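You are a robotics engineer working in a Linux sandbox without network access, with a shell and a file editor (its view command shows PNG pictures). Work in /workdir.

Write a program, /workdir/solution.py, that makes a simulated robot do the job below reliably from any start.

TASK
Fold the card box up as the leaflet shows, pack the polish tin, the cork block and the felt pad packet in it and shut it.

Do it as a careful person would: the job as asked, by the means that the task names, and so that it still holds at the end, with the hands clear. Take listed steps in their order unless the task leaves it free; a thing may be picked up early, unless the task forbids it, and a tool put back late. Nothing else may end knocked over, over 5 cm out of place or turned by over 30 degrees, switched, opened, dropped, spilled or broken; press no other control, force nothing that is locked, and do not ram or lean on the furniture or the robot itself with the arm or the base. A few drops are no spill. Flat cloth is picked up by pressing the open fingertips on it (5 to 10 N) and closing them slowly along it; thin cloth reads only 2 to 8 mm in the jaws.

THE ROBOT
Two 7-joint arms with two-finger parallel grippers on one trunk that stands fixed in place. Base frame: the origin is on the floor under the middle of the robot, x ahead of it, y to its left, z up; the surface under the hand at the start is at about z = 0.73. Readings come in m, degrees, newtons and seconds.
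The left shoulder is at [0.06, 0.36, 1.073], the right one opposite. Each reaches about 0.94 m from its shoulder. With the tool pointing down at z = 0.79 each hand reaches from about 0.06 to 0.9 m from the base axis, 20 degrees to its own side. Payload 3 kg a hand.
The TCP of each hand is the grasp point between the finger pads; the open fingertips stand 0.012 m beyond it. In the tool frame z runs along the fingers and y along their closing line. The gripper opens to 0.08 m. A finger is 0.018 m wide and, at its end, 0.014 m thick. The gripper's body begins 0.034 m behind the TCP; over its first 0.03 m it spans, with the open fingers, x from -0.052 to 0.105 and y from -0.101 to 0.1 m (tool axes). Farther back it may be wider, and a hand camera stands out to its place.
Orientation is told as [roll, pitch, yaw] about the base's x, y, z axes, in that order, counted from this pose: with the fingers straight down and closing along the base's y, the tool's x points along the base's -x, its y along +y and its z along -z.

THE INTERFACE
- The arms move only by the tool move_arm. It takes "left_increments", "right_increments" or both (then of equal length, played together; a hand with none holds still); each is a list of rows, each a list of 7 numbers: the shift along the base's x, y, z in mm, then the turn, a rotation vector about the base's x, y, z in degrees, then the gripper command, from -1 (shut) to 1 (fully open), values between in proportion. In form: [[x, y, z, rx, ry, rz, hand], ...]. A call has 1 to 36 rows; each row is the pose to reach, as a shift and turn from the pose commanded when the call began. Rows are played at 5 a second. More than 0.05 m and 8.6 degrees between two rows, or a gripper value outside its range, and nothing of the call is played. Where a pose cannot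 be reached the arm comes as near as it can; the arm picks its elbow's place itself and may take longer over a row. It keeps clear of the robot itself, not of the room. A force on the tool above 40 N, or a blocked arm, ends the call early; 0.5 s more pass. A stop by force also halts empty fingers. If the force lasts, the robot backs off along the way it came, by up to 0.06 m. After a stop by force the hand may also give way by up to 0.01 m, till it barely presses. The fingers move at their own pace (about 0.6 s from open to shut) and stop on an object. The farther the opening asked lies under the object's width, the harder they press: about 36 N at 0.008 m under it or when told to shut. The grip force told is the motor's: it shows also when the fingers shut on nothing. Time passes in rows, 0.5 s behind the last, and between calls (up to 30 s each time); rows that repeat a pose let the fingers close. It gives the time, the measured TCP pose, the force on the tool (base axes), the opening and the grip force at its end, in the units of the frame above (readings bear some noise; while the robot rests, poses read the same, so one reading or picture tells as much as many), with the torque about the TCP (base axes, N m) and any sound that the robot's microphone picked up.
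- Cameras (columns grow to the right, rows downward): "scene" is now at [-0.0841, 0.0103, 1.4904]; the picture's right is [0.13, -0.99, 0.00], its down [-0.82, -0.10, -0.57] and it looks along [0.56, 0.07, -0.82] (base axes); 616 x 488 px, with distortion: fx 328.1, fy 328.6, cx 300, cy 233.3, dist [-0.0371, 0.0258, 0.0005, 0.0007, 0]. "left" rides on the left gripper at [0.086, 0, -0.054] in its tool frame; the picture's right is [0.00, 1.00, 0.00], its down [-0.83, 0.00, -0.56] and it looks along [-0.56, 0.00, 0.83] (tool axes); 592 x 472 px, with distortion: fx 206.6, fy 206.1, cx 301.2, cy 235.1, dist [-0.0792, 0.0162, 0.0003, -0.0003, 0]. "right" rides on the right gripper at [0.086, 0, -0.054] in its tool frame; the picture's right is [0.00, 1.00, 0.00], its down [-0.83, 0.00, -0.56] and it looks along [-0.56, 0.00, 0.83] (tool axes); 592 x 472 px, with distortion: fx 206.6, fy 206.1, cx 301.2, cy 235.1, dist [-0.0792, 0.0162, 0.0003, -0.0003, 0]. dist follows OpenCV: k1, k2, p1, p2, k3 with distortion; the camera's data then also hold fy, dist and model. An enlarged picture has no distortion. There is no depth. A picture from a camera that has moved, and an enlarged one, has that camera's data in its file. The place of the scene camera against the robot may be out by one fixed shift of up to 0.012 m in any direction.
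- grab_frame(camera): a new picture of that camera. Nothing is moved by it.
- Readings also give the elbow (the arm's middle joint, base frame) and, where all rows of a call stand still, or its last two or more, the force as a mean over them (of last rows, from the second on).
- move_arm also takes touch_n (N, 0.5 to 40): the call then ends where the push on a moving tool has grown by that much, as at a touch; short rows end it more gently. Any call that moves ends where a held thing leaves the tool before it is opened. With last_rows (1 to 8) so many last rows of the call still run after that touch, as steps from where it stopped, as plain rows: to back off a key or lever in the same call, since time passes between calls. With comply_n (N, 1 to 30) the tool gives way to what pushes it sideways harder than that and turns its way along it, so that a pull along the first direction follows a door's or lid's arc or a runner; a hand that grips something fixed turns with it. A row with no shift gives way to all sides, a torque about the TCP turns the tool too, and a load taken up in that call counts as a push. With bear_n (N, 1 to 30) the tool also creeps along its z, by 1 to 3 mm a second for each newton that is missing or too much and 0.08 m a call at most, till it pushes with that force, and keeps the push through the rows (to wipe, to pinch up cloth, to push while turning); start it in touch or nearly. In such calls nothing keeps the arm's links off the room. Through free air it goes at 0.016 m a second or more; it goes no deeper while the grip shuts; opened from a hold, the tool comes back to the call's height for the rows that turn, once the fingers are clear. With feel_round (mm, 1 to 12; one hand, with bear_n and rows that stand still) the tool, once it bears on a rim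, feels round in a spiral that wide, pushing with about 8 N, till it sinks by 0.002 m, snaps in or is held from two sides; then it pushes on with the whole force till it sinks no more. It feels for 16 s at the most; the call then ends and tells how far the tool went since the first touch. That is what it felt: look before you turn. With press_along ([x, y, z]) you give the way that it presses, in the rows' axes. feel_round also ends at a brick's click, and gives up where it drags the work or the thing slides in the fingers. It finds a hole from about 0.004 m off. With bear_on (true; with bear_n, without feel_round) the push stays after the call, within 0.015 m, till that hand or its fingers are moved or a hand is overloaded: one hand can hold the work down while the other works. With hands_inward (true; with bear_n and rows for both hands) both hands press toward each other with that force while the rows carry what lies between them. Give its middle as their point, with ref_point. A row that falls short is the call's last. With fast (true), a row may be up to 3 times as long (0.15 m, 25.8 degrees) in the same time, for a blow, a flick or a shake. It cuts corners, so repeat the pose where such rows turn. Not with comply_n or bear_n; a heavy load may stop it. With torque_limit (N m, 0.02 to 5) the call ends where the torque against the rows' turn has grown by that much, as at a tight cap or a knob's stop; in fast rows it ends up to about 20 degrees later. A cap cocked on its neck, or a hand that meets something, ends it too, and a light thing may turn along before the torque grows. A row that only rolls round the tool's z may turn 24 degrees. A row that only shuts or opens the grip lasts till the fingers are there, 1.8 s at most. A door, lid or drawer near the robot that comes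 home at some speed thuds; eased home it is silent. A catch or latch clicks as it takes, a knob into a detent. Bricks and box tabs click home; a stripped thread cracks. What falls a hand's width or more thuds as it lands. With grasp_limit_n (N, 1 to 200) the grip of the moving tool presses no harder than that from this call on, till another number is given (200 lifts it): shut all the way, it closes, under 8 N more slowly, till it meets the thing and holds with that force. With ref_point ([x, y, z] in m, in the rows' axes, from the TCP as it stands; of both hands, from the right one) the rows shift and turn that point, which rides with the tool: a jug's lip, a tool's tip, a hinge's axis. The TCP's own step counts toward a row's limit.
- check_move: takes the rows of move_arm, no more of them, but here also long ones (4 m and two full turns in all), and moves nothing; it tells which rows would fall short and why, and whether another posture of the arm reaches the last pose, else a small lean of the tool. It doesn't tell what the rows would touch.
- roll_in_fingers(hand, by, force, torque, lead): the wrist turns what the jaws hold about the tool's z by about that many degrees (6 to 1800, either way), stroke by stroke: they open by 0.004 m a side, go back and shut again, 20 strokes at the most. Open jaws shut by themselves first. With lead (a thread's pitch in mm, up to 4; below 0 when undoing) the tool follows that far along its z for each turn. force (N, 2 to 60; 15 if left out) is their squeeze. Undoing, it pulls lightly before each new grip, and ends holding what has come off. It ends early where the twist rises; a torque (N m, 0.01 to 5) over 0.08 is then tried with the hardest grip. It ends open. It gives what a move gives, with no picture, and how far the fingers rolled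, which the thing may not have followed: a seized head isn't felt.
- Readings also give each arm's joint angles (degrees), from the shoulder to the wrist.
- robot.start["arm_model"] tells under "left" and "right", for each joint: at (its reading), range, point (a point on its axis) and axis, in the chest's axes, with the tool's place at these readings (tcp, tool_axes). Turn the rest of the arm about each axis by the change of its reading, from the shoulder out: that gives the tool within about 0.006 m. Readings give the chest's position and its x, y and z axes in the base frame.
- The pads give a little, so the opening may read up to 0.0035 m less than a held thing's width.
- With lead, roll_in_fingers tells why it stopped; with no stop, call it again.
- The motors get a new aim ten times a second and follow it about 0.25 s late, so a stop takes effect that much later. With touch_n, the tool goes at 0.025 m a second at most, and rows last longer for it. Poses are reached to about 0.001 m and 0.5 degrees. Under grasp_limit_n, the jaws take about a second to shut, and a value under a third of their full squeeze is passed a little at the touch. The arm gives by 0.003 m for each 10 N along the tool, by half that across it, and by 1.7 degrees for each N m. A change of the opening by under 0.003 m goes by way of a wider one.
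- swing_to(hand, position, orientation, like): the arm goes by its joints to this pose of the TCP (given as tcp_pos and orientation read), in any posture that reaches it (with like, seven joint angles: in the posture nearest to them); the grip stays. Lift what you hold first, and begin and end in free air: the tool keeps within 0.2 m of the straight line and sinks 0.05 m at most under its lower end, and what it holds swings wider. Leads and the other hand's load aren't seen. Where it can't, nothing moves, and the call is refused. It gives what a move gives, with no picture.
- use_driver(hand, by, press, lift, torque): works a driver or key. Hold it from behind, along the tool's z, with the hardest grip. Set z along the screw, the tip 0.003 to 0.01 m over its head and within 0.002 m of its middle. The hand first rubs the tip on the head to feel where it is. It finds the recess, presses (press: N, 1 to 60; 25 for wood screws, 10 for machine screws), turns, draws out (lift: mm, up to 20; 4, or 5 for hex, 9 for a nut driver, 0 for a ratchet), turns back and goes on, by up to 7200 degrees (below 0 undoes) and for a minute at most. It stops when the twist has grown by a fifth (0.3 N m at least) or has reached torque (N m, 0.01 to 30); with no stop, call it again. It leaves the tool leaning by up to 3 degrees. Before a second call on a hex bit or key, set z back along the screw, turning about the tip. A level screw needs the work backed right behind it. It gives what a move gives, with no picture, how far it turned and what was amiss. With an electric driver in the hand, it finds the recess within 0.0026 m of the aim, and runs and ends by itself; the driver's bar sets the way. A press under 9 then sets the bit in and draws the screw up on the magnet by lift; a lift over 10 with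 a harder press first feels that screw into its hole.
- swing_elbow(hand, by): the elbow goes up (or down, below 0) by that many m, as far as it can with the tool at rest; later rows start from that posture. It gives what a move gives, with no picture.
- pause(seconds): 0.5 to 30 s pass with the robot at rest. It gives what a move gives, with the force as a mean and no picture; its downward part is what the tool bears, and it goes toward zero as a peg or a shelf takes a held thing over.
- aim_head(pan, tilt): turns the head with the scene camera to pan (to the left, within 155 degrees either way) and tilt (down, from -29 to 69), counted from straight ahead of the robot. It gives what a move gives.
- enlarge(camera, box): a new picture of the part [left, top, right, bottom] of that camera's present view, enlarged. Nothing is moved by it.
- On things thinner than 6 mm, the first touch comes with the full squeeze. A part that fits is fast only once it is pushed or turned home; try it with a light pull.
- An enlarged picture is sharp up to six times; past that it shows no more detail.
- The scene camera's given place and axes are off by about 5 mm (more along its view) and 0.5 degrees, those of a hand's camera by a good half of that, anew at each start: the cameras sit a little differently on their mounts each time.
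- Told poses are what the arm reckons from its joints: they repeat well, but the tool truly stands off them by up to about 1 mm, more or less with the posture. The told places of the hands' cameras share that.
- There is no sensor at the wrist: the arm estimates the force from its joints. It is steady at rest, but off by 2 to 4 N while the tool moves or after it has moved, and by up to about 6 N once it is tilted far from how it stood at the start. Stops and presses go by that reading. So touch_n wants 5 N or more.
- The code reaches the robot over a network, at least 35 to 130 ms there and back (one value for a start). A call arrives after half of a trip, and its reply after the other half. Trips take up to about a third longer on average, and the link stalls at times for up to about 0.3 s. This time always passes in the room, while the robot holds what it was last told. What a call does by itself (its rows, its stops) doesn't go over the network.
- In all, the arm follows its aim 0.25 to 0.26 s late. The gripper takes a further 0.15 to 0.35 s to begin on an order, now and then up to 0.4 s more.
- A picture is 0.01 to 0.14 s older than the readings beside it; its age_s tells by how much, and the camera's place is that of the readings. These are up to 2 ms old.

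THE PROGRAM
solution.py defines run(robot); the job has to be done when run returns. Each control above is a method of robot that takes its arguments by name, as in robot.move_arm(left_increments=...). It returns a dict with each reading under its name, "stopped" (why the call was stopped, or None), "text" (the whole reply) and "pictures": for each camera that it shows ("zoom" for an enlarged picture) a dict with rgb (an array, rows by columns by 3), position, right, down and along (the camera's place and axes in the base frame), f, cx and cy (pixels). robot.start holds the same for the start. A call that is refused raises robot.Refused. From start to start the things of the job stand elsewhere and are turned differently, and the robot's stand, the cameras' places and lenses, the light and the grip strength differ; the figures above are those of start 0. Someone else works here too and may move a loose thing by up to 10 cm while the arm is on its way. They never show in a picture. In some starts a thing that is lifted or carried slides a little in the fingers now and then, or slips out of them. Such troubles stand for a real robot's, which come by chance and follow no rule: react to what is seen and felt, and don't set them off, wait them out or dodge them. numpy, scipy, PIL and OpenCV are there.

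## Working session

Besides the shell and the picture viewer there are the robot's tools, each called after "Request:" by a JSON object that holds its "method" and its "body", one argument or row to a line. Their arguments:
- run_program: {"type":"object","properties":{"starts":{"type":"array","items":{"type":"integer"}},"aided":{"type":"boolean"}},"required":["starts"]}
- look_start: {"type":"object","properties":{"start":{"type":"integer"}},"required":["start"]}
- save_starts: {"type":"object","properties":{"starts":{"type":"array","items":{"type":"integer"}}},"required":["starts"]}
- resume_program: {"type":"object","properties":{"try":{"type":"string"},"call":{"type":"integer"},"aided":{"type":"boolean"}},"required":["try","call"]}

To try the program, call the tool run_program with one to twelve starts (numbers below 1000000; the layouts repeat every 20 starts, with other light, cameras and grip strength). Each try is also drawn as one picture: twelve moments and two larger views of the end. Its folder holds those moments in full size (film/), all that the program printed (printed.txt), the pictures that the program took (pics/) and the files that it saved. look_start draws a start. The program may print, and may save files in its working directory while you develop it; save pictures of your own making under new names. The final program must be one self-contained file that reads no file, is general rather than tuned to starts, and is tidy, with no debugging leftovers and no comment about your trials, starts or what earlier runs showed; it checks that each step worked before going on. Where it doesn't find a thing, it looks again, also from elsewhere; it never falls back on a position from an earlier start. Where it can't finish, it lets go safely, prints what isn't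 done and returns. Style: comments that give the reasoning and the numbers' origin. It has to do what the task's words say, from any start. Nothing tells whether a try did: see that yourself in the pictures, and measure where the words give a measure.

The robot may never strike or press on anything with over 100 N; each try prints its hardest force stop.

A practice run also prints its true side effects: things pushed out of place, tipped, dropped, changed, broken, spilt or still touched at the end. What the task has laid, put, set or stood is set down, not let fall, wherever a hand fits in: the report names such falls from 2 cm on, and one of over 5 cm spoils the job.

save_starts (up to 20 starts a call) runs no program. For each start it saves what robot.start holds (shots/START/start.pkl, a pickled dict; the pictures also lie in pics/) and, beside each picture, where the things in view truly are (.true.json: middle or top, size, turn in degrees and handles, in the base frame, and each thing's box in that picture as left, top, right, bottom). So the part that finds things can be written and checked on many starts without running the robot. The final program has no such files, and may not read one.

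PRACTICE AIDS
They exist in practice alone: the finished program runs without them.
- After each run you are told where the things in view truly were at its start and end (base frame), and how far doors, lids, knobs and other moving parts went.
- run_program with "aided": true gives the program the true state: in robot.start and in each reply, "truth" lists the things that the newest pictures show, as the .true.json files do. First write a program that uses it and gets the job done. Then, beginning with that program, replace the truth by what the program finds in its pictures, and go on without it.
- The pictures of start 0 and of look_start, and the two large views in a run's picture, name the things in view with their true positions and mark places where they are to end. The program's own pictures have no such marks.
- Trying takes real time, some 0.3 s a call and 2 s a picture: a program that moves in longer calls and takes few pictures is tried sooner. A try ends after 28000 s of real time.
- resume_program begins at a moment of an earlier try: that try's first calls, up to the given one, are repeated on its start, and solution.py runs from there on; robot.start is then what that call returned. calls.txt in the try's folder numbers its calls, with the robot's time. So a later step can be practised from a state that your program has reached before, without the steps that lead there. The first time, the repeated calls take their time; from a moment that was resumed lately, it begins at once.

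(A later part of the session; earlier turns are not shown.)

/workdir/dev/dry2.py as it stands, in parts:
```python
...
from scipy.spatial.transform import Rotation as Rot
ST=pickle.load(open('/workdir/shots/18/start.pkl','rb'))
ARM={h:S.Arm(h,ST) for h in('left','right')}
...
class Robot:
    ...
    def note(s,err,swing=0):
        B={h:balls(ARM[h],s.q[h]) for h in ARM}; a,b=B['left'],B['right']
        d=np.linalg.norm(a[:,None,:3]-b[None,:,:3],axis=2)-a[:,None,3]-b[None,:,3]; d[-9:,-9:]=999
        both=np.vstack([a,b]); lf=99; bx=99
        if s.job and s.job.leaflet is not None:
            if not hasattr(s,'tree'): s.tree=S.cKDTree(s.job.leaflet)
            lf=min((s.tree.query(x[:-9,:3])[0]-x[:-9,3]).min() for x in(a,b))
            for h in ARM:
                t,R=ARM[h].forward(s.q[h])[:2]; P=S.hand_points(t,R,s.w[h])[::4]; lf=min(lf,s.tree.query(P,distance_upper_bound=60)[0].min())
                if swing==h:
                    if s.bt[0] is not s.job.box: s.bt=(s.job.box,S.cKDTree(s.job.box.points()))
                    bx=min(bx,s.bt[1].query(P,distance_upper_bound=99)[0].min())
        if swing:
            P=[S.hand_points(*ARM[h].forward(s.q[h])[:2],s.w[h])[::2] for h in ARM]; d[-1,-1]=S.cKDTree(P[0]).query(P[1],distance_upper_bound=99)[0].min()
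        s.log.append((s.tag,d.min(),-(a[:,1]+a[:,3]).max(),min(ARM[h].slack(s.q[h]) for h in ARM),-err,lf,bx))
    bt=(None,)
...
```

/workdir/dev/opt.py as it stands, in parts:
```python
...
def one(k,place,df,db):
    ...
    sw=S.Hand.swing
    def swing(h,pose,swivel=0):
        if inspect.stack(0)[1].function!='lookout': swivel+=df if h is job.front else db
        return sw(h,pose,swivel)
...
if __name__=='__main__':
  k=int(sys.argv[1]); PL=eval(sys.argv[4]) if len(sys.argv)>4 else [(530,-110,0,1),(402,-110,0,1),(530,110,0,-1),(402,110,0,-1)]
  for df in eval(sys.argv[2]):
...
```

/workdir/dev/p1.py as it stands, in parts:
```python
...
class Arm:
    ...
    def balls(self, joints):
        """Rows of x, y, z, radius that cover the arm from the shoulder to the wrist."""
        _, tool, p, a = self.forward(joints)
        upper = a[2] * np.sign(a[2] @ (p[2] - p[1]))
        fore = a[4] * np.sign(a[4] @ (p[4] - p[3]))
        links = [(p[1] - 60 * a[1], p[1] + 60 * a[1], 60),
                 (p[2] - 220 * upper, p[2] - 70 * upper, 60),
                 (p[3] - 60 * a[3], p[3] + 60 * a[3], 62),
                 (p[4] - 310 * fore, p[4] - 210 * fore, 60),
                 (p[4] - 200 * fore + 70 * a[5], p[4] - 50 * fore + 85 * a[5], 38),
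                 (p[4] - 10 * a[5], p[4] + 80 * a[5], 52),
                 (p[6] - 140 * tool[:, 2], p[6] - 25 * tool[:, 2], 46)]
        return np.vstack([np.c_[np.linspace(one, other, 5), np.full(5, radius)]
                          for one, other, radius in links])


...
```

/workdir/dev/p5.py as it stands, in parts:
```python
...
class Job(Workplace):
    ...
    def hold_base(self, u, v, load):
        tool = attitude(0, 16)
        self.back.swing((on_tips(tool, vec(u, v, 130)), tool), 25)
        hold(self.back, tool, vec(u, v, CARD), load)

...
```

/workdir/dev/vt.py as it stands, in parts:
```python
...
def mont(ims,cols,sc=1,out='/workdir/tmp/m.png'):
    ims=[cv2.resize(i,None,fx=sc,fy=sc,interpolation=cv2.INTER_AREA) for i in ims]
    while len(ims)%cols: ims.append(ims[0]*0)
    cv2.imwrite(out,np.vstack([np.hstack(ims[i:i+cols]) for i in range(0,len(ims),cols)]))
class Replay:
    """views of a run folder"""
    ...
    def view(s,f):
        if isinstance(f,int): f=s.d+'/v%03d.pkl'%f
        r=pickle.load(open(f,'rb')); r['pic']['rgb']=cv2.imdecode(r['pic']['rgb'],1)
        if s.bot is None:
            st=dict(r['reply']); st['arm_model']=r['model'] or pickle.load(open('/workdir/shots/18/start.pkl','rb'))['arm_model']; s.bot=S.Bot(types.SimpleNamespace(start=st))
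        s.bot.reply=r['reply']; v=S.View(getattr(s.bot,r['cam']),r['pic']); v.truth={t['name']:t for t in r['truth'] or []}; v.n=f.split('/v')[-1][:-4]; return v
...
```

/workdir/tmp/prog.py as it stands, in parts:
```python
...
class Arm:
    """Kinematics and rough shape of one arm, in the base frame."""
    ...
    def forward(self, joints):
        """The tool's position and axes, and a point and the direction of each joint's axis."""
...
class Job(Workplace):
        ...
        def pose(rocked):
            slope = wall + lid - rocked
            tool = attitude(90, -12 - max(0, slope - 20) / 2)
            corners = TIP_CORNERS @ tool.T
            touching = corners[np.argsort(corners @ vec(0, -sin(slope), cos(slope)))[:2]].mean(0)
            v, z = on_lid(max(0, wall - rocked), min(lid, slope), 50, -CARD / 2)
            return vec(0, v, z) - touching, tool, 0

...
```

```bash
cd /workdir; grep -v ' grab ' runs/033_start0/log.txt | sed 's/STOP stopped in row/STOP/; s/the force on the tool changed by as much.*alon/touch/' | cut -c1-170 | sed -n '/== 2/,/165 /p' | cut -d' ' -f1,4- | head -100
```

```text
== far side cpu 5  table [np.float64(-0.2), np.float64(-0.1)] mounts [array([ 0.6, -3. , -4.1, -0.2,  0.2, -0.2]), array([ 3.9, -0.1,  1.5, -0.2, -0. , -0.1])]
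67 swing/act/step/side R(406,-221,134.9) F 1,1,1|-1,1,-1  
68 swing/hold_base/act/step/side L(392,-44,145.0) F 2,0,-2|-1,1,-1  
69 hold/hold_base/act L(392,-44,24.4) F 2,0,2|-1,1,-1  
70 hold/hold_base/act L(393,-44,16.2) F -3,1,18|-1,1,-2  
71 bear/hold L(392,-44,15.3) F -3,3,26|-1,1,-2  
72 bear/hold L(392,-44,15.2) F -4,1,28|-1,1,-2  
73 act/step R(561,-140,75.0) F -4,2,28|-1,1,-1  
74 lift/act R(563,-120,18.8) F -4,1,28|-2,1,0  
75 feel_level/lift R(563,-120,14.9) F 0,0,7|-3,1,2  STOP 4 (right hand): touchg as t 
76 lift/act R(559,-120,15.3) F 1,1,6|0,0,0  
77 lift/act R(552,-121,16.0) F 0,0,7|3,-1,0  box=405,-107,y-1,t0 Rs=1
78 lift/act R(550,-121,16.4) F -3,2,8|6,-3,0  box=403,-107,y-1,t0
79 lift/act R(549,-122,17.1) F -4,2,9|7,-3,0  box=402,-107,y-2,t0 Rs=2
80 lift/act R(547,-122,17.2) F -6,4,9|9,-4,0  box=401,-107,y-2,t0
81 lift/act R(539,-123,40.0) F -6,3,10|7,-4,-2  box=399,-106,y-3,t2 Rs=27 bw=2 Lbe=2 Rbe=1
82 lift/act R(558,-119,15.2) F -2,1,8|-2,0,-1  box=401,-107,y-3,t0 Rs=8 bw=0 Lbe=1
83 lift/act R(530,-121,47.3) F -4,3,8|4,-1,-4  box=398,-108,y-4,t1 Rs=48 bw=1
84 act/step R(557,-120,54.7) F 0,0,6|-3,0,-2  box=399,-107,y-4,t0 bw=0 Rs=20
85 push_over/act R(467,-164,35.9) F -3,2,7|1,2,9  box=394,-106,y-7,t0 Rs=134 Rbe=0
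86 push_over/act R(465,-164,32.1) F -3,2,6|-1,2,21  Rs=140 Rfe=-9 Rbe=-9
87 push_over/act R(463,-164,29.7) F -2,2,6|-2,3,25  box=394,-107,y-7,t0 Rs=144 Rfe=-19 Rbe=-19
88 wait/push_over/act/step/side L(392,-44,17.4) R(464,-164,28.6) F -3,2,7|-2,2,22  Rs=147 Rfe=-28 Rbe=-28
89 push_over/act R(476,-165,99.5) F -1,1,7|-2,0,0  Rs=85 Rfe=-12 Rbe=-12
90 act/step R(406,-221,135.3) F -1,0,7|-1,2,-2  box=395,-107,y-7,t0
91 let_go/act L(393,-44,29.9) F 3,1,1|-1,2,-2  
92 rise/let_go/act L(393,-44,143.0) F 1,0,1|-1,1,-1  
93 swing/lookout/inspect/step/side L(409,133,199.6) F 1,1,1|-1,0,-1  
94 swing/lookout/inspect/step/side R(406,-236,200.7) F 0,0,0|-3,0,-1  
 LOOK 395.2,-106.4,y-7.3 n290 fs=86
== near side cpu 6  table [np.float64(-0.2), np.float64(0.2)] mounts 
97 swing/act/step/side R(381,-221,135.4) F 1,0,0|-1,0,-1  
98 swing/hold_base/act/step/side L(418,-47,145.4) F 2,0,0|-1,-1,-1  
99 hold/hold_base/act L(418,-47,24.6) F 1,1,1|-2,0,-1  
100 hold/hold_base/act L(418,-46,16.1) F -3,4,21|-2,0,-1  
101 bear/hold L(418,-47,15.8) F 0,3,22|-2,0,-1  
102 bear/hold L(418,-46,15.6) F 4,1,26|-1,0,-1  
103 act/step R(236,-118,74.4) F 4,2,25|0,0,0  
104 lift/act R(238,-98,18.8) F 3,2,26|-1,0,0  
105 feel_level/lift R(239,-98,10.9) F 4,1,25|-2,1,-1  
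106 lift/act R(242,-99,15.8) F 3,2,25|-2,0,-1  
107 lift/act R(248,-100,16.0) F 3,2,25|-12,-1,0  
108 lift/act R(257,-102,38.6) F 6,0,24|-13,-2,-1  box=397,-107,y-7,t0 Ls=29
109 lift/act R(238,-98,15.2) F 4,0,25|-1,0,1  Ls=10
110 lift/act R(265,-102,46.1) F 5,0,25|-5,2,-3  Ls=50
111 act/step R(238,-98,55.0) F 4,1,26|0,0,0  Ls=20
112 push_over/act R(321,-154,36.9) F 6,0,24|-5,2,16  Ls=143 Lfe=-15 Lbe=-15
113 push_over/act R(324,-155,32.3) F 5,-1,25|-3,4,23  Lfe=-35 Ls=149 Lbe=-35
114 wait/push_over/act/step/side L(418,-47,15.3) R(325,-155,29.2) F 5,0,26|3,1,13  box=397,-108,y-7,t0 Lfe=-69 Ls=158 Lbe=-69
115 push_over/act R(313,-154,99.8) F 4,-1,25|-2,1,0  Ls=91 Lfe=-36 Lbe=-36
116 act/step R(380,-220,134.8) F 5,2,24|-2,1,-2  
117 let_go/act L(413,-44,18.2) F 0,0,1|-1,1,-2  box=393,-106,y-7,t0
118 rise/let_go/act L(414,-44,129.2) F 2,-1,1|-1,0,-2  
119 swing/lookout/inspect/step/side L(426,132,200.6) F 2,1,1|-1,1,-1  
120 swing/lookout/inspect/step/side R(379,-235,200.2) F 0,0,0|-1,1,-1  
 LOOK 393.6,-104.9,y-6.6 n230 fs=86 ns=92
== front ears cpu 7  table [np.float64(-0.2), np.float64(0.2)] mounts 
123 swing/act/step/ears R(374,-273,150.5) F 0,0,0|-2,0,0  
124 swing/hold_base/act/step/ears L(401,-41,145.5) F 1,2,0|-2,-1,0  
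125 hold/hold_base/act L(402,-40,24.4) F 0,1,0|-2,-1,0  
126 hold/hold_base/act L(401,-40,16.6) F -1,4,15|-2,-1,0  
127 bear/hold L(401,-40,16.4) F -2,2,16|-2,-1,0  
128 bear/hold L(402,-40,15.9) F 0,2,21|-2,-1,0  
129 ear/act R(436,-176,38.9) F 0,1,20|-2,-2,0  Rfe=146
130 wait/ear/act/step/ears L(402,-40,16.0) R(436,-176,39.1) F 1,1,20|-2,-2,0  Rs=84
131 ear/act R(447,-236,73.4) F 2,1,20|-1,-1,-1  Rfe=84
132 ear/act R(349,-185,38.7) F 0,2,20|0,-2,0 right hand out of reach, approached as far as the arm can: row 27 (row 27: the arm would meet the other arm; short 
133 retreat/step L(399,-40,19.1) F 2,0,0|0,-1,0  box=393,-91,y-8,t0 Lfe=91 Ls=90
134 rise/retreat/step L(399,-39,96.6) F 1,0,0|0,-1,0 left hand out of reach, approached as far as the arm can: row 4 (row 4: the arm would meet the other arm; s
135 retreat/step R(348,-185,50.8) F 1,0,2|-1,-1,-2  box=395,-86,y-8,t0 Lfe=86 Ls=87
136 rise/retreat/step R(349,-185,150.1) F 2,0,1|-2,-1,-2  box=396,-85,y-8,t0 Lfe=57
137 rise/lookout/inspect L(400,-39,129.5) F 1,1,1|-2,-1,-1  
138 swing/lookout/inspect/check/step/ears L(421,134,200.1) F 0,0,0|-2,-1,0  
139 swing/lookout/inspect/check/step/ears R(379,-234,199.9) F 1,1,0|-2,1,-2  
 LOOK 396.1,-84.2,y-8.1 n277 fs=84 ffe=83 ns=88 nfe=83
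== front wall cpu 8  table [np.float64(-0.2), np.float64(0.2)] mounts 
142 swing/raise_front/step/front_wall R(364,-307,142.3) F 0,2,-1|-1,2,0  
143 swing/hold_base/raise_front/step/front_wall L(448,-42,145.1) F 2,0,0|0,1,0  
144 hold/hold_base/raise_front L(448,-40,24.9) F 1,1,2|0,0,0  
145 hold/hold_base/raise_front L(448,-41,16.1) F -4,4,19|0,0,-1  
146 bear/hold L(448,-41,15.3) F -2,6,25|0,0,-1  
147 bear/hold L(448,-41,15.3) F 0,4,27|0,0,-2  
148 lift/raise_front R(366,-296,16.9) F 0,4,29|-2,-1,-1  
149 feel_level/lift R(365,-296,12.3) F -1,2,9|-2,-1,1  STOP 4 (right hand): touchg as t 
150 lift/raise_front R(367,-292,12.4) F -1,1,8|-2,-1,0  
151 lift/raise_front R(366,-286,13.4) F 2,3,6|-3,-8,0  box=397,-83,y-9,t0
152 lift/raise_front R(366,-285,13.2) F 2,3,6|-2,-8,0  
153 lift/raise_front R(366,-284,12.5) F 4,5,6|-3,-9,0  box=398,-82,y-9,t0
154 lift/raise_front R(369,-268,62.9) F 3,4,6|-4,-6,-1  box=398,-80,y-9,t0 iw=13 wt=14 fw=18 Lfe=58 Ls=82
155 lift/raise_front R(366,-295,12.8) F 2,1,6|0,1,-1  box=397,-82,y-9,t0 iw=-1 wt=-2 fw=2 Lfe=57
156 lift/raise_front R(353,-185,82.6) F 1,5,8|-2,-3,0  box=392,-59,y-20,t0 iw=13 wt=62 fw=37 Lfe=77 Ls=83 Lbe=-50
157 wait/raise_front/step/front_wall L(448,-40,17.5) R(353,-185,82.5) F 0,4,7|-2,-2,1  iw=12 wt=63 Lbe=-36
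158 raise_front/step R(338,-286,61.8) F 0,2,7|-1,0,-1  box=393,-60,y-20,t0 iw=1 wt=33 fw=17 Lfe=61
159 raise_front R(336,-306,132.0) F 3,2,5|-2,-1,-1  box=392,-60,y-20,t0
160 let_go/raise_front L(448,-41,29.7) F 1,0,0|-2,-1,0  Rs=83
161 rise/let_go/raise_front L(448,-40,141.9) F 1,-1,0|-2,-1,0  
162 swing/lookout/inspect/step/front_wall L(430,153,199.7) F 0,1,1|-2,0,0  
163 swing/lookout/inspect/step/front_wall R(378,-213,199.8) F 2,0,1|-1,0,0  
 LOOK 393.5,-59.3,y-19.5 n263 fw=36 fs=85 ffe=83 ns=84 nfe=83
166 retreat/step L(430,153,211.8) F 0,1,-2|-1,0,0  
```

```bash
cd /workdir; grep -h "drag/make\|lookout/refind" runs/033_start14/log.txt | grep -v feel | cut -c1-150 | grep box=; grep "==" runs/033_start{0,14}/log.txt | cut -c1-200 | head -12; sed -n '/== 3/,/== 5/p' runs/033_start14/log.txt | grep -v ' grab '| sed 's/STOP stopped in row/STOP/; s/the force on the tool changed by as much.*alon/touch/' | cut -c1-190 | cut -d' ' -f1,4- | sed -n '40,90p'
```

```text
44 60s move drag/make_room L(530,19,16.3) R(532,-148,16.4) F 1,3,8|2,1,8  box=557,-111,y10,t0
45 61s move drag/make_room L(529,19,53.4) R(530,-148,53.8) F 1,1,-1|-2,1,-1  box=556,-111,y10,t0
60 78s move drag/make_room L(530,18,16.4) R(532,-149,16.3) F -3,2,7|2,1,7  box=546,-113,y6,t0
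61 79s move drag/make_room L(529,18,53.0) R(530,-149,53.9) F 0,1,-2|-3,0,-2  box=546,-112,y6,t0
76 95s move drag/make_room L(530,18,16.3) R(533,-148,16.7) F -2,2,6|3,-1,6  box=541,-113,y4,t0
77 96s move drag/make_room L(530,18,53.6) R(530,-149,53.1) F 1,0,-2|-2,1,-1  box=540,-113,y4,t0
92 112s move drag/make_room L(530,17,16.4) R(533,-149,16.8) F -3,1,8|3,0,6  box=538,-114,y3,t0
108 128s move drag/make_room L(530,17,16.5) R(533,-148,16.6) F -1,0,6|2,0,5  box=536,-114,y2,t0
runs/033_start0/log.txt:== 0 finding everything cpu 0  table [0.0, 0.0] mounts 
runs/033_start0/log.txt:== 1 making room cpu 1  table [0.0, 0.0] mounts 
runs/033_start0/log.txt:== 2 the far side cpu 5  table [np.float64(-0.2), np.float64(-0.1)] mounts [array([ 0.6, -3. , -4.1, -0.2,  0.2, -0.2]), array([ 3.9, -0.1,  1.5, -0.2, -0. , -0.1])]
runs/033_start0/log.txt:== 3 the near side cpu 6  table [np.float64(-0.2), np.float64(0.2)] mounts 
runs/033_start0/log.txt:== 4 the front ears cpu 7  table [np.float64(-0.2), np.float64(0.2)] mounts 
runs/033_start0/log.txt:== 5 the front wall cpu 8  table [np.float64(-0.2), np.float64(0.2)] mounts 
runs/033_start14/log.txt:== 0 finding everything cpu 0  table [0.0, 0.0] mounts 
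runs/033_start14/log.txt:== 1 making room cpu 1  table [0.0, 0.0] mounts 
runs/033_start14/log.txt:== 2 the far side cpu 9  table [np.float64(-0.1), np.float64(0.1)] mounts [array([-0. , -0.2, -2.1, -0.2,  0.5, -0.1]), array([-0.1, -0.4, -3.8, -0. ,  0.1,  0.2])]
runs/033_start14/log.txt:== 3 the near side cpu 10  table [np.float64(-0.1), np.float64(-0.0)] mounts 
runs/033_start14/log.txt:== 4 the front ears cpu 12  table [np.float64(-0.1), np.float64(-0.0)] mounts 
runs/033_start14/log.txt:== 5 the front wall cpu 12  table [np.float64(-0.1), np.float64(-0.0)] mounts 
217 bear/hold L(550,-41,15.6) F 2,0,24|-2,1,0  
218 bear/hold L(550,-41,15.5) F 1,1,26|-2,2,1  
219 act/step R(374,-125,74.3) F 1,2,25|-2,2,0  
220 lift/act R(375,-105,18.7) F 0,1,26|-3,3,0  
221 feel_level/lift R(375,-105,11.1) F 1,1,26|-4,0,0  
222 lift/act R(378,-104,15.6) F 1,1,26|-2,2,0  
223 lift/act R(384,-106,14.7) F 2,2,26|-9,2,1  
224 lift/act R(385,-106,14.3) F 2,1,26|-13,0,2  
225 lift/act R(393,-107,38.0) F 3,1,25|-13,-4,-2  box=534,-103,y-3,t0 Ls=29
226 lift/act R(374,-105,15.0) F 3,1,25|-4,0,-1  Ls=10
227 lift/act R(402,-107,45.4) F 3,1,25|-7,3,-4  Ls=50
228 act/step R(375,-106,54.4) F 4,0,24|-2,2,-2  Ls=20
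229 push_over/act R(463,-156,37.0) F 3,0,25|-9,4,16  box=535,-103,y-3,t0 Ls=143 Lfe=-16 Lbe=-16
230 push_over/act R(465,-156,32.4) F 3,0,25|-8,1,21  Lfe=-35 Ls=149 Lbe=-35
231 push_over/act R(467,-156,27.9) F 3,0,25|-4,3,16  Lfe=-71 Ls=159 Lbe=-71
232 push_over/act R(468,-157,25.8) F 4,0,25|-9,4,34  Lfe=-79 Ls=162 Lbe=-79
233 wait/push_over/act/step/side L(551,-41,15.6) R(468,-157,25.8) F 3,-1,25|-10,3,34  
234 push_over/act R(453,-156,99.1) F 2,1,26|-2,2,-1  Lfe=-44 Ls=95 Lbe=-44
235 act/step R(525,-217,134.2) F 2,1,26|-3,3,0  box=534,-103,y-3,t0
236 let_go/act L(546,-39,18.0) F 1,0,1|-4,2,0  box=530,-101,y-3,t0 Ls=94
237 rise/let_go/act L(545,-40,129.9) F 0,0,-1|-2,2,1  
238 swing/lookout/inspect/step/side L(546,138,200.2) F 1,0,-1|-3,2,-2  
239 swing/lookout/inspect/step/side R(525,-231,200.0) F -1,-1,0|0,2,0  
 LOOK 529.3,-100.5,y-2.7 n209 fs=91 ns=96
== front ears cpu 12  table [np.float64(-0.1), np.float64(-0.0)] mounts 
242 swing/act/step/ears R(522,-271,149.5) F 0,0,0|-3,3,1  
243 swing/hold_base/act/step/ears L(532,-35,145.8) F 0,1,-2|-3,1,0  
244 hold/hold_base/act L(532,-36,24.5) F 0,1,0|-2,1,0  
245 hold/hold_base/act L(532,-36,17.0) F -3,2,12|-3,2,0  
246 bear/hold L(532,-36,16.3) F -2,2,18|-3,2,1  
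247 ear/act R(577,-168,38.4) F -3,2,17|-3,0,1  Rfe=149 Rs=88
248 wait/ear/act/step/ears L(533,-36,16.4) R(577,-168,38.7) F -2,2,17|-4,0,0  Rs=87
249 ear/act R(591,-226,73.6) F -3,1,18|-1,1,-1  Rfe=86
250 ear/act R(463,-215,41.4) F -1,2,5|-3,2,-1  STOP 25 (right hand): the force on the tool passed its limit at 40 N (the readings are from after the stop); the commanded pose is no
251 retreat/step L(537,-28,28.3) F 0,0,-1|-2,2,-1  box=550,-84,y2,t0 Lfe=16
252 rise/retreat/step L(538,-29,149.9) F 0,0,-1|-3,2,-1  box=552,-83,y2,t0 Lfe=12 fw=0
253 retreat/step R(463,-215,53.1) F 0,-1,-2|-2,2,-2  box=554,-83,y3,t0 Lfe=6
254 rise/retreat/step R(463,-215,149.7) F 0,1,0|-1,2,0  Lfe=5 Ls=95
255 swing/lookout/inspect/check/step/ears L(540,140,200.0) F 0,0,1|-2,2,-2  
256 swing/lookout/inspect/check/step/ears R(523,-231,199.8) F 0,-1,1|-2,3,0  
 LOOK 553.4,-81.9,y2.5 n257 fs=87 ffe=83 ns=95 nfe=83
== front wall cpu 12  table [np.float64(-0.1), np.float64(-0.0)] mounts 
```

```bash
cd /workdir; python3 - <<'E'
import sys; sys.path.insert(0,'/workdir/dev')
from vt import *
for h in('left','right'):
    a=S.Arm(h,pickle.load(open(f'/workdir/shots/0/start.pkl','rb'))); t,R,P,A=a.forward(np.array([0,0,0,120,0,60,0.])); print(A.T,P.T)
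im=[cv2.imread(f'/workdir/runs/033_start1/film/{n}.png') for n in('00_0s','07_125s','05_91s')]
mont(im,3,.9)
E
```

```text
[[ 0.   0.   0.   0.  -0.9  0.   0. ]
 [ 0.   1.  -0.   1.   0.   1.  -0. ]
 [-1.   0.  -1.  -0.   0.5 -0.   1. ]] [[  60.2   60.2   60.2  142.7  516.4  516.4  604.5]
 [ 359.9  359.9  359.9  359.9  359.7  359.7  359.8]
 [1072.9 1072.9 1388.9 1388.9 1268.3 1268.3 1161.3]]
[[ 0.   0.  -0.   0.   0.9  0.  -0. ]
 [ 0.   1.   0.   1.  -0.   1.  -0. ]
 [ 1.   0.   1.   0.  -0.5 -0.  -1. ]] [[  60.    60.    60.   142.5  516.3  516.3  604.3]
 [-360.1 -360.1 -360.1 -360.2 -360.2 -360.2 -360.2]
 [1072.9 1072.9 1388.9 1388.9 1268.4 1268.4 1161.4]]
```

View /workdir/tmp/m.png

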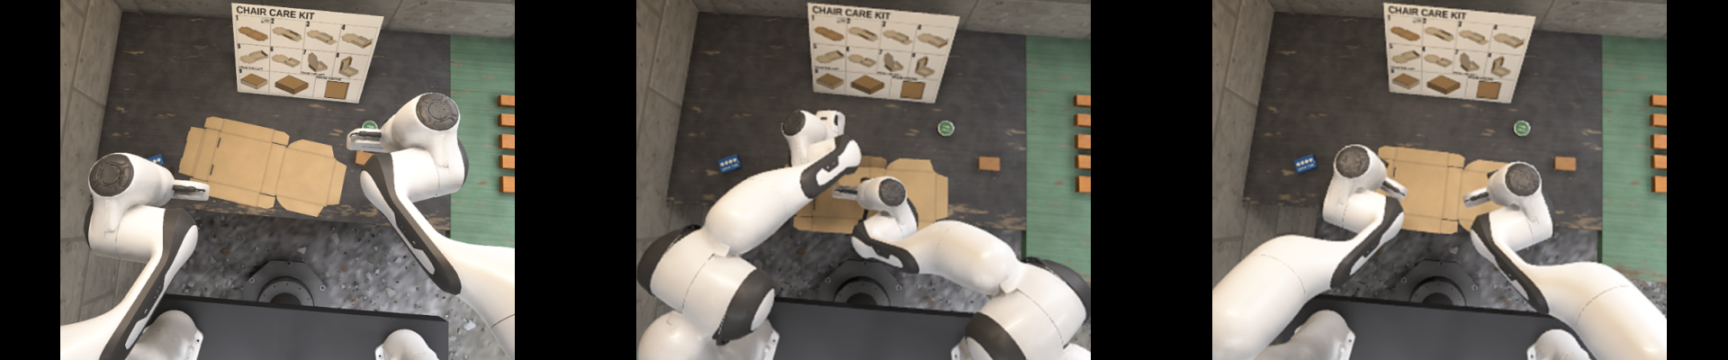

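```bash
cd /workdir; python3 - <<'E'
p='dev/p1.py'; s=open(p).read()
s=s.replace("""        links = [""","""        inner = -self.side * a[5]    # the forearm passes the wrist on its inner side
        links = [""")
s=s.replace("""(p[4] - 200 * fore + 70 * a[5], p[4] - 50 * fore + 85 * a[5], 38),
                 (p[4] - 10 * a[5], p[4] + 80 * a[5], 52),
                 (p[6] - 140 * tool""","""(p[4] - 200 * fore + 70 * inner, p[4] - 50 * fore + 85 * inner, 38),
                 (p[4] - 10 * inner, p[4] + 80 * inner, 52),
                 (p[6] - 160 * tool""")
open(p,'w').write(s)
E
cat > tmp/g.py <<'E'
import sys; sys.path.insert(0,'/workdir/dev')
from opt import *
note=Robot.note
def n2(s,err,swing=0):
    note(s,err,swing); a,b=[balls(ARM[h],s.q[h]) for h in ARM]
    d=np.linalg.norm(a[:,None,:3]-b[None,:,:3],axis=2)-a[:,None,3]-b[None,:,3]; d[-9:,-9:]=999
    i,j=np.unravel_index(d.argmin(),d.shape)
    if d.min()<25 and len(seen)<5: seen.append(1); print(s.tag,round(d.min()),i,j,s.pose['left'][0],s.pose['right'][0],s.q['left'].round(),s.q['right'].round())
Robot.note=n2
for k,p in [(3,(524,112,5,-1)),(3,(527,-113,-4,1)),(3,(533,-103,-3,1)),(3,(395,-106,-7,1)),(4,(393,-105,-6.6,1))]: seen=[]; print(k,p,one(k,p,0,0))
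E
python3 tmp/g.py
```

```text
3:side 13 29 24 [366.5 110.5 794.8] [544.3  51.6 738.3] [  26.   15.   18.  150.   96.   10. -137.] [ 19.  47.  20. 110.  -0.  17.  27.]
3:side -19 29 29 [366.5 110.5 748.8] [544.3  51.6 738.3] [  27.   25.   15.  144.  111.   10. -155.] [ 19.  47.  20. 110.  -0.  17.  27.]
3:side -20 29 29 [366.5 110.5 746.8] [544.3  51.6 738.3] [  27.   25.   15.  143.  112.   10. -156.] [ 19.  47.  20. 110.  -0.  17.  27.]
3:side -22 29 29 [366.5 110.5 740.8] [544.3  51.6 738.3] [  28.   26.   14.  143.  114.   10. -158.] [ 19.  47.  20. 110.  -0.  17.  27.]
3:side -21 29 29 [366.5 110.5 743.5] [544.3  51.6 738.3] [  27.   26.   15.  143.  113.   10. -157.] [ 19.  47.  20. 110.  -0.  17.  27.]
3 (524, 112, 5, -1) [ -22.8 -478.7   20.5   -0.    99.    99. ]
3:side 15 24 29 [546.3 -52.3 738.3] [ 369.5 -114.3  794.8] [ 19.  47.  20. 110.  -1.  17.  28.] [  25.   15.   18.  150.   93.   11. -136.]
3:side -16 29 29 [546.3 -52.3 738.3] [ 369.5 -114.3  748.8] [ 19.  47.  20. 110.  -1.  17.  28.] [  26.   25.   16.  144.  109.   10. -155.]
3:side -17 29 29 [546.3 -52.3 738.3] [ 369.5 -114.3  746.8] [ 19.  47.  20. 110.  -1.  17.  28.] [  26.   25.   16.  144.  110.   10. -155.]
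3:side -19 29 29 [546.3 -52.3 738.3] [ 369.5 -114.3  740.8] [ 19.  47.  20. 110.  -1.  17.  28.] [  26.   27.   15.  143.  111.   10. -157.]
3:side -19 29 29 [546.3 -52.3 738.3] [ 369.5 -114.3  743.5] [ 19.  47.  20. 110.  -1.  17.  28.] [  26.   26.   15.  143.  110.   10. -157.]
3 (527, -113, -4, 1) [ -20.4 -478.1   20.3   -0.    99.    99. ]
3:side 17 24 29 [551.2 -41.9 738.3] [ 375.6 -107.   794.8] [ 18.  47.  20. 111.  -1.  17.  28.] [  25.   16.   18.  149.   90.   11. -134.]
3:side -16 29 29 [551.2 -41.9 738.3] [ 375.6 -107.   748.8] [ 18.  47.  20. 111.  -1.  17.  28.] [  25.   26.   17.  143.  106.    9. -152.]
3:side -17 29 29 [551.2 -41.9 738.3] [ 375.6 -107.   746.8] [ 18.  47.  20. 111.  -1.  17.  28.] [  25.   26.   17.  142.  106.    9. -153.]
3:side -20 29 29 [551.2 -41.9 738.3] [ 375.6 -107.   740.8] [ 18.  47.  20. 111.  -1.  17.  28.] [  26.   27.   16.  142.  108.    9. -155.]
3:side -19 29 29 [551.2 -41.9 738.3] [ 375.6 -107.   743.5] [ 18.  47.  20. 111.  -1.  17.  28.] [  25.   27.   16.  142.  107.    9. -154.]
3 (533, -103, -3, 1) [ -20.8 -478.4   21.5   -0.    99.    99. ]
3:side 15 24 29 [417.4 -46.4 738.3] [ 235.7 -118.9  804.8] [ 27.  38.  20. 131.  13.   4.  22.] [  45.    5.   15.  162.  133.   10. -156.]
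3:side -6 24 29 [417.4 -46.4 738.3] [237.7 -99.  794.8] [ 27.  38.  20. 131.  13.   4.  22.] [  46.   10.   15.  157.  138.    9. -160.]
3:side -16 29 29 [417.4 -46.4 738.3] [237.7 -99.  748.8] [ 27.  38.  20. 131.  13.   4.  22.] [  49.   20.    8.  153.  149.   14. -175.]
3:side -17 29 29 [417.4 -46.4 738.3] [237.7 -99.  746.8] [ 27.  38.  20. 131.  13.   4.  22.] [  49.   20.    7.  153.  149.   14. -176.]
3:side -17 29 29 [417.4 -46.4 738.3] [237.7 -99.  740.8] [ 27.  38.  20. 131.  13.   4.  22.] [  50.   21.    7.  152.  150.   15. -177.]
3 (395, -106, -7, 1) [ -17.5 -475.4    7.3   -0.    99.    99. ]
4:ears 16 29 29 [400.5 -40.5 741. ] [ 348.5 -194.5  768.7] [ 27.  36.  21. 134.  16.   2.  21.] [  12.   18.   28.  157.   85.   -1. -131.]
4:ears -6 29 29 [400.5 -40.5 741. ] [ 343.8 -174.5  768.7] [ 27.  36.  21. 134.  16.   2.  21.] [  14.   19.   29.  156.   85.   -2. -127.]
4:ears -16 29 29 [400.5 -40.5 741. ] [ 334.6 -164.1  768.7] [ 27.  36.  21. 134.  16.   2.  21.] [  15.   20.   31.  155.   89.   -4. -129.]
4:ears -15 29 29 [400.5 -40.5 741. ] [ 336.3 -165.2  768.7] [ 27.  36.  21. 134.  16.   2.  21.] [  15.   20.   30.  155.   88.   -3. -129.]
4 (393, -105, -6.6, 1) [ -16.1 -474.9    3.    -0.    99.    99. ]
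```

```bash
cd /workdir; sed -i 's/-(a\[:,1\]+a\[:,3\]).max()/-(abs(both[:,1])+both[:,3]).max() if SYM else -(a[:,1]+a[:,3]).max()/; s/^ST=pickle/SYM="opt" in sys.argv[0] or "g.py" in sys.argv[0]; ST=pickle/' dev/dry2.py; sed -i 's/\[(530,-110,0,1),(402,-110,0,1),(530,110,0,-1),(402,110,0,-1)\]/[(530,-110,0,1),(465,-110,0,1),(402,-110,0,1)]/; s/    def swing(h,pose,swivel=0):/    S.print=lambda *a:0\n    def swing(h,pose,swivel=0):/' dev/opt.py
(for k in 2 6 7 8 13; do python3 dev/opt.py $k "[0]" "[0]"; done; python3 dev/opt.py 5 "[0,20]" "[-25,0,15]") & (python3 dev/opt.py 3 "[-20,0,30,50]" "[-50,-25,0,20]"; python3 dev/opt.py 4 "[-20,0,30,50]" "[-50,-25,0,20]") > tmp/o4.txt; wait; cat tmp/o4.txt
```

```text
2   0   0 g 55 y479 s34 e 0 | g 57 y478 s23 e 0 | g 61 y485 s12 e 0
6   0   0 g -4 y480 s33 e 0 | g-15 y480 s22 e 0 | g-32 y485 s12 e 0
7   0   0 g 80 y480 s35 e 0 | g 86 y487 s23 e 0 | g 92 y516 s12 e 0
8   0   0 g  6 y481 s19 e 0 | g  2 y501 s11 e 0 | g -5 y537 s 4 e 0
13   0   0 g 39 y496 s35 e 0 | g 40 y487 s23 e 0 | g 38 y485 s12 e 0
5   0 -25 g-42 y527 s30 e 0 | g-49 y527 s19 e 0 | g-58 y527 s 8 e 0
5   0   0 g -6 y527 s30 e 0 | g -9 y527 s19 e 0 | g-11 y527 s 8 e 0
5   0  15 g 22 y527 s30 e 0 | g 23 y527 s19 e 0 | g 22 y527 s 8 e 0
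5  20 -25 g-29 y584 s29 e 0 | g-39 y615 s17 e 0 | g-55 y656 s 4 e 0
5  20   0 g  3 y584 s29 e 0 | g -2 y615 s17 e 0 | g-10 y656 s 4 e 0
5  20  15 g 31 y584 s29 e 0 | g 30 y615 s17 e 0 | g 23 y656 s 4 e 0
3 -20 -50 g-45 y478 s20 e 0 | g-56 y478 s13 e 0 | g-64 y485 s 7 e 0
3 -20 -25 g-44 y478 s20 e 0 | g-53 y478 s13 e 0 | g-56 y485 s 7 e 0
3 -20   0 g-12 y478 s20 e 0 | g-10 y478 s13 e 0 | g -6 y485 s 7 e 0
3 -20  20 g 31 y480 s20 e 0 | g 40 y480 s13 e 0 | g 46 y485 s 7 e 0
3   0 -50 g-48 y479 s20 e 0 | g-65 y478 s14 e 0 | g-70 y485 s 7 e 0
3   0 -25 g-47 y479 s20 e 0 | g-52 y478 s14 e 0 | g-49 y485 s 7 e 0
3   0   0 g-12 y479 s20 e 0 | g -5 y478 s14 e 0 | g  3 y485 s 7 e 0
3   0  20 g 31 y480 s20 e 0 | g 44 y480 s14 e 0 | g 55 y485 s 7 e 0
3  30 -50 g-55 y526 s 5 e 0 | g-66 y480 s14 e 0 | g-58 y485 s 7 e 0
3  30 -25 g-48 y526 s 5 e 0 | g-40 y480 s14 e 0 | g-37 y485 s 7 e 0
3  30   0 g-12 y526 s 5 e 0 | g  7 y480 s14 e 0 | g 10 y485 s 7 e 0
3  30  20 g 32 y526 s 5 e 0 | g 56 y480 s14 e 0 | g 55 y485 s 7 e 0
3  50 -50 g  1 y525 s12 e 0 | g-65 y480 s14 e 0 | g-54 y485 s 7 e 0
3  50 -25 g 13 y525 s12 e 0 | g-39 y480 s14 e 0 | g-35 y485 s 7 e 0
3  50   0 g 48 y525 s12 e 0 | g  8 y480 s14 e 0 | g 11 y485 s 7 e 0
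3  50  20 g 64 y525 s12 e 0 | g 56 y480 s14 e 0 | g 56 y485 s 7 e 0
4 -20 -50 g-52 y478 s15 e 0 | g-64 y478 s 8 e 0 | g-75 y498 s 3 e 0
4 -20 -25 g-36 y478 s15 e 0 | g-46 y478 s 8 e 0 | g-49 y498 s 3 e 0
4 -20   0 g  7 y478 s15 e 0 | g  3 y478 s 8 e 0 | g  5 y498 s 3 e 0
4 -20  20 g 40 y480 s15 e 0 | g 35 y480 s 8 e 0 | g 29 y498 s 3 e 0
4   0 -50 g-33 y480 s14 e 0 | g-51 y480 s 7 e 0 | g-71 y485 s 3 e 0
4   0 -25 g-22 y480 s14 e 0 | g-39 y480 s 7 e 0 | g-53 y485 s 3 e 0
4   0   0 g 18 y480 s14 e 0 | g  7 y480 s 7 e 0 | g  2 y485 s 3 e 0
4   0  20 g 47 y480 s14 e 0 | g 47 y480 s 7 e 0 | g 43 y485 s 3 e 0
4  30 -50 g-10 y504 s11 e 0 | g-17 y499 s 2 e 0 | g-33 y496 s 0 e70
4  30 -25 g 20 y504 s11 e 0 | g -0 y499 s 2 e 0 | g-28 y496 s 0 e70
4  30   0 g 47 y504 s11 e 0 | g 38 y499 s 2 e 0 | g 16 y496 s 0 e70
4  30  20 g 47 y504 s11 e 0 | g 47 y499 s 2 e 0 | g 47 y496 s 0 e70
4  50 -50 g 10 y540 s11 e 0 | g  5 y530 s 1 e 0 | g  2 y567 s 0 e97
4  50 -25 g 38 y540 s11 e 0 | g 29 y530 s 1 e 0 | g 10 y567 s 0 e97
4  50   0 g 47 y540 s11 e 0 | g 47 y530 s 1 e 0 | g 47 y567 s 0 e97
4  50  20 g 47 y540 s11 e 0 | g 47 y530 s 1 e 0 | g 47 y567 s 0 e97
```

```bash
cd /workdir; sed -i 's/self.back.swing((on_tips(tool, vec(u, v, 130)), tool), 25)/self.back.swing((on_tips(tool, vec(u, v, 130)), tool), 45)/' dev/p5.py
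python3 dev/opt.py 6 "[0,15,30]" "[0,20,40]" & python3 dev/opt.py 8 "[0,10,20]" "[-10,0,15]" > tmp/o4.txt; wait; cat tmp/o4.txt; python3 dev/opt.py 2 "[0]" "[0]";  python3 dev/opt.py 5 "[0]" "[0]"
```

```text
6   0   0 g -4 y480 s33 e 0 | g-15 y480 s22 e 0 | g-32 y485 s12 e 0
6   0  20 g 15 y480 s33 e 0 | g -1 y480 s22 e 0 | g-25 y485 s12 e 0
6   0  40 g 32 y480 s31 e 0 | g 17 y480 s22 e 0 | g -5 y485 s12 e 0
6  15   0 g  6 y480 s33 e 0 | g -8 y480 s22 e 0 | g-25 y485 s12 e 0
6  15  20 g 26 y480 s33 e 0 | g 10 y480 s22 e 0 | g-11 y485 s12 e 0
6  15  40 g 50 y480 s31 e 0 | g 33 y480 s22 e 0 | g  6 y485 s12 e 0
6  30   0 g 22 y501 s33 e 0 | g  5 y482 s22 e 0 | g-18 y485 s12 e 0
6  30  20 g 40 y501 s33 e 0 | g 21 y482 s22 e 0 | g -5 y485 s12 e 0
6  30  40 g 70 y501 s31 e 0 | g 52 y482 s22 e 0 | g 25 y485 s12 e 0
8   0 -10 g  4 y480 s19 e 0 | g -0 y513 s11 e 0 | g -7 y558 s 4 e 0
8   0   0 g  6 y481 s19 e 0 | g  2 y501 s11 e 0 | g -5 y537 s 4 e 0
8   0  15 g  9 y523 s19 e 0 | g 13 y544 s11 e 0 | g  8 y581 s 4 e 0
8  10 -10 g 14 y480 s19 e 0 | g  9 y513 s11 e 0 | g  1 y558 s 4 e 0
8  10   0 g 17 y481 s19 e 0 | g 12 y501 s11 e 0 | g  4 y537 s 4 e 0
8  10  15 g 20 y523 s19 e 0 | g 23 y544 s11 e 0 | g 17 y581 s 4 e 0
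8  20 -10 g 24 y480 s19 e 0 | g 18 y513 s11 e 0 | g 10 y558 s 4 e 0
8  20   0 g 27 y481 s19 e 0 | g 22 y501 s11 e 0 | g 13 y537 s 4 e 0
8  20  15 g 32 y523 s19 e 0 | g 33 y544 s11 e 0 | g 26 y581 s 4 e 0
2   0   0 g 55 y480 s34 e 0 | g 57 y480 s23 e 0 | g 61 y485 s12 e 0
5   0   0 g 31 y527 s30 e 0 | g 32 y527 s19 e 0 | g 32 y527 s 8 e 0
```

```bash
cd /workdir; python3 - <<'E'
import sys; sys.path.insert(0,'/workdir/dev')
from vt import *
ims=[]
for d,ns in(('033_start0',(121,122,140,141)),('033_start14',(257,258))):
    R=Replay(d)
    for n in ns:
        v=R.view(n); ims.append(cv2.resize(v.rgb.clip(0,255).astype('u1')[40:380,130:470,::-1],None,fx=1.6,fy=1.6,interpolation=cv2.INTER_CUBIC))
mont(ims,3)
E
```

```text
(no output)
```

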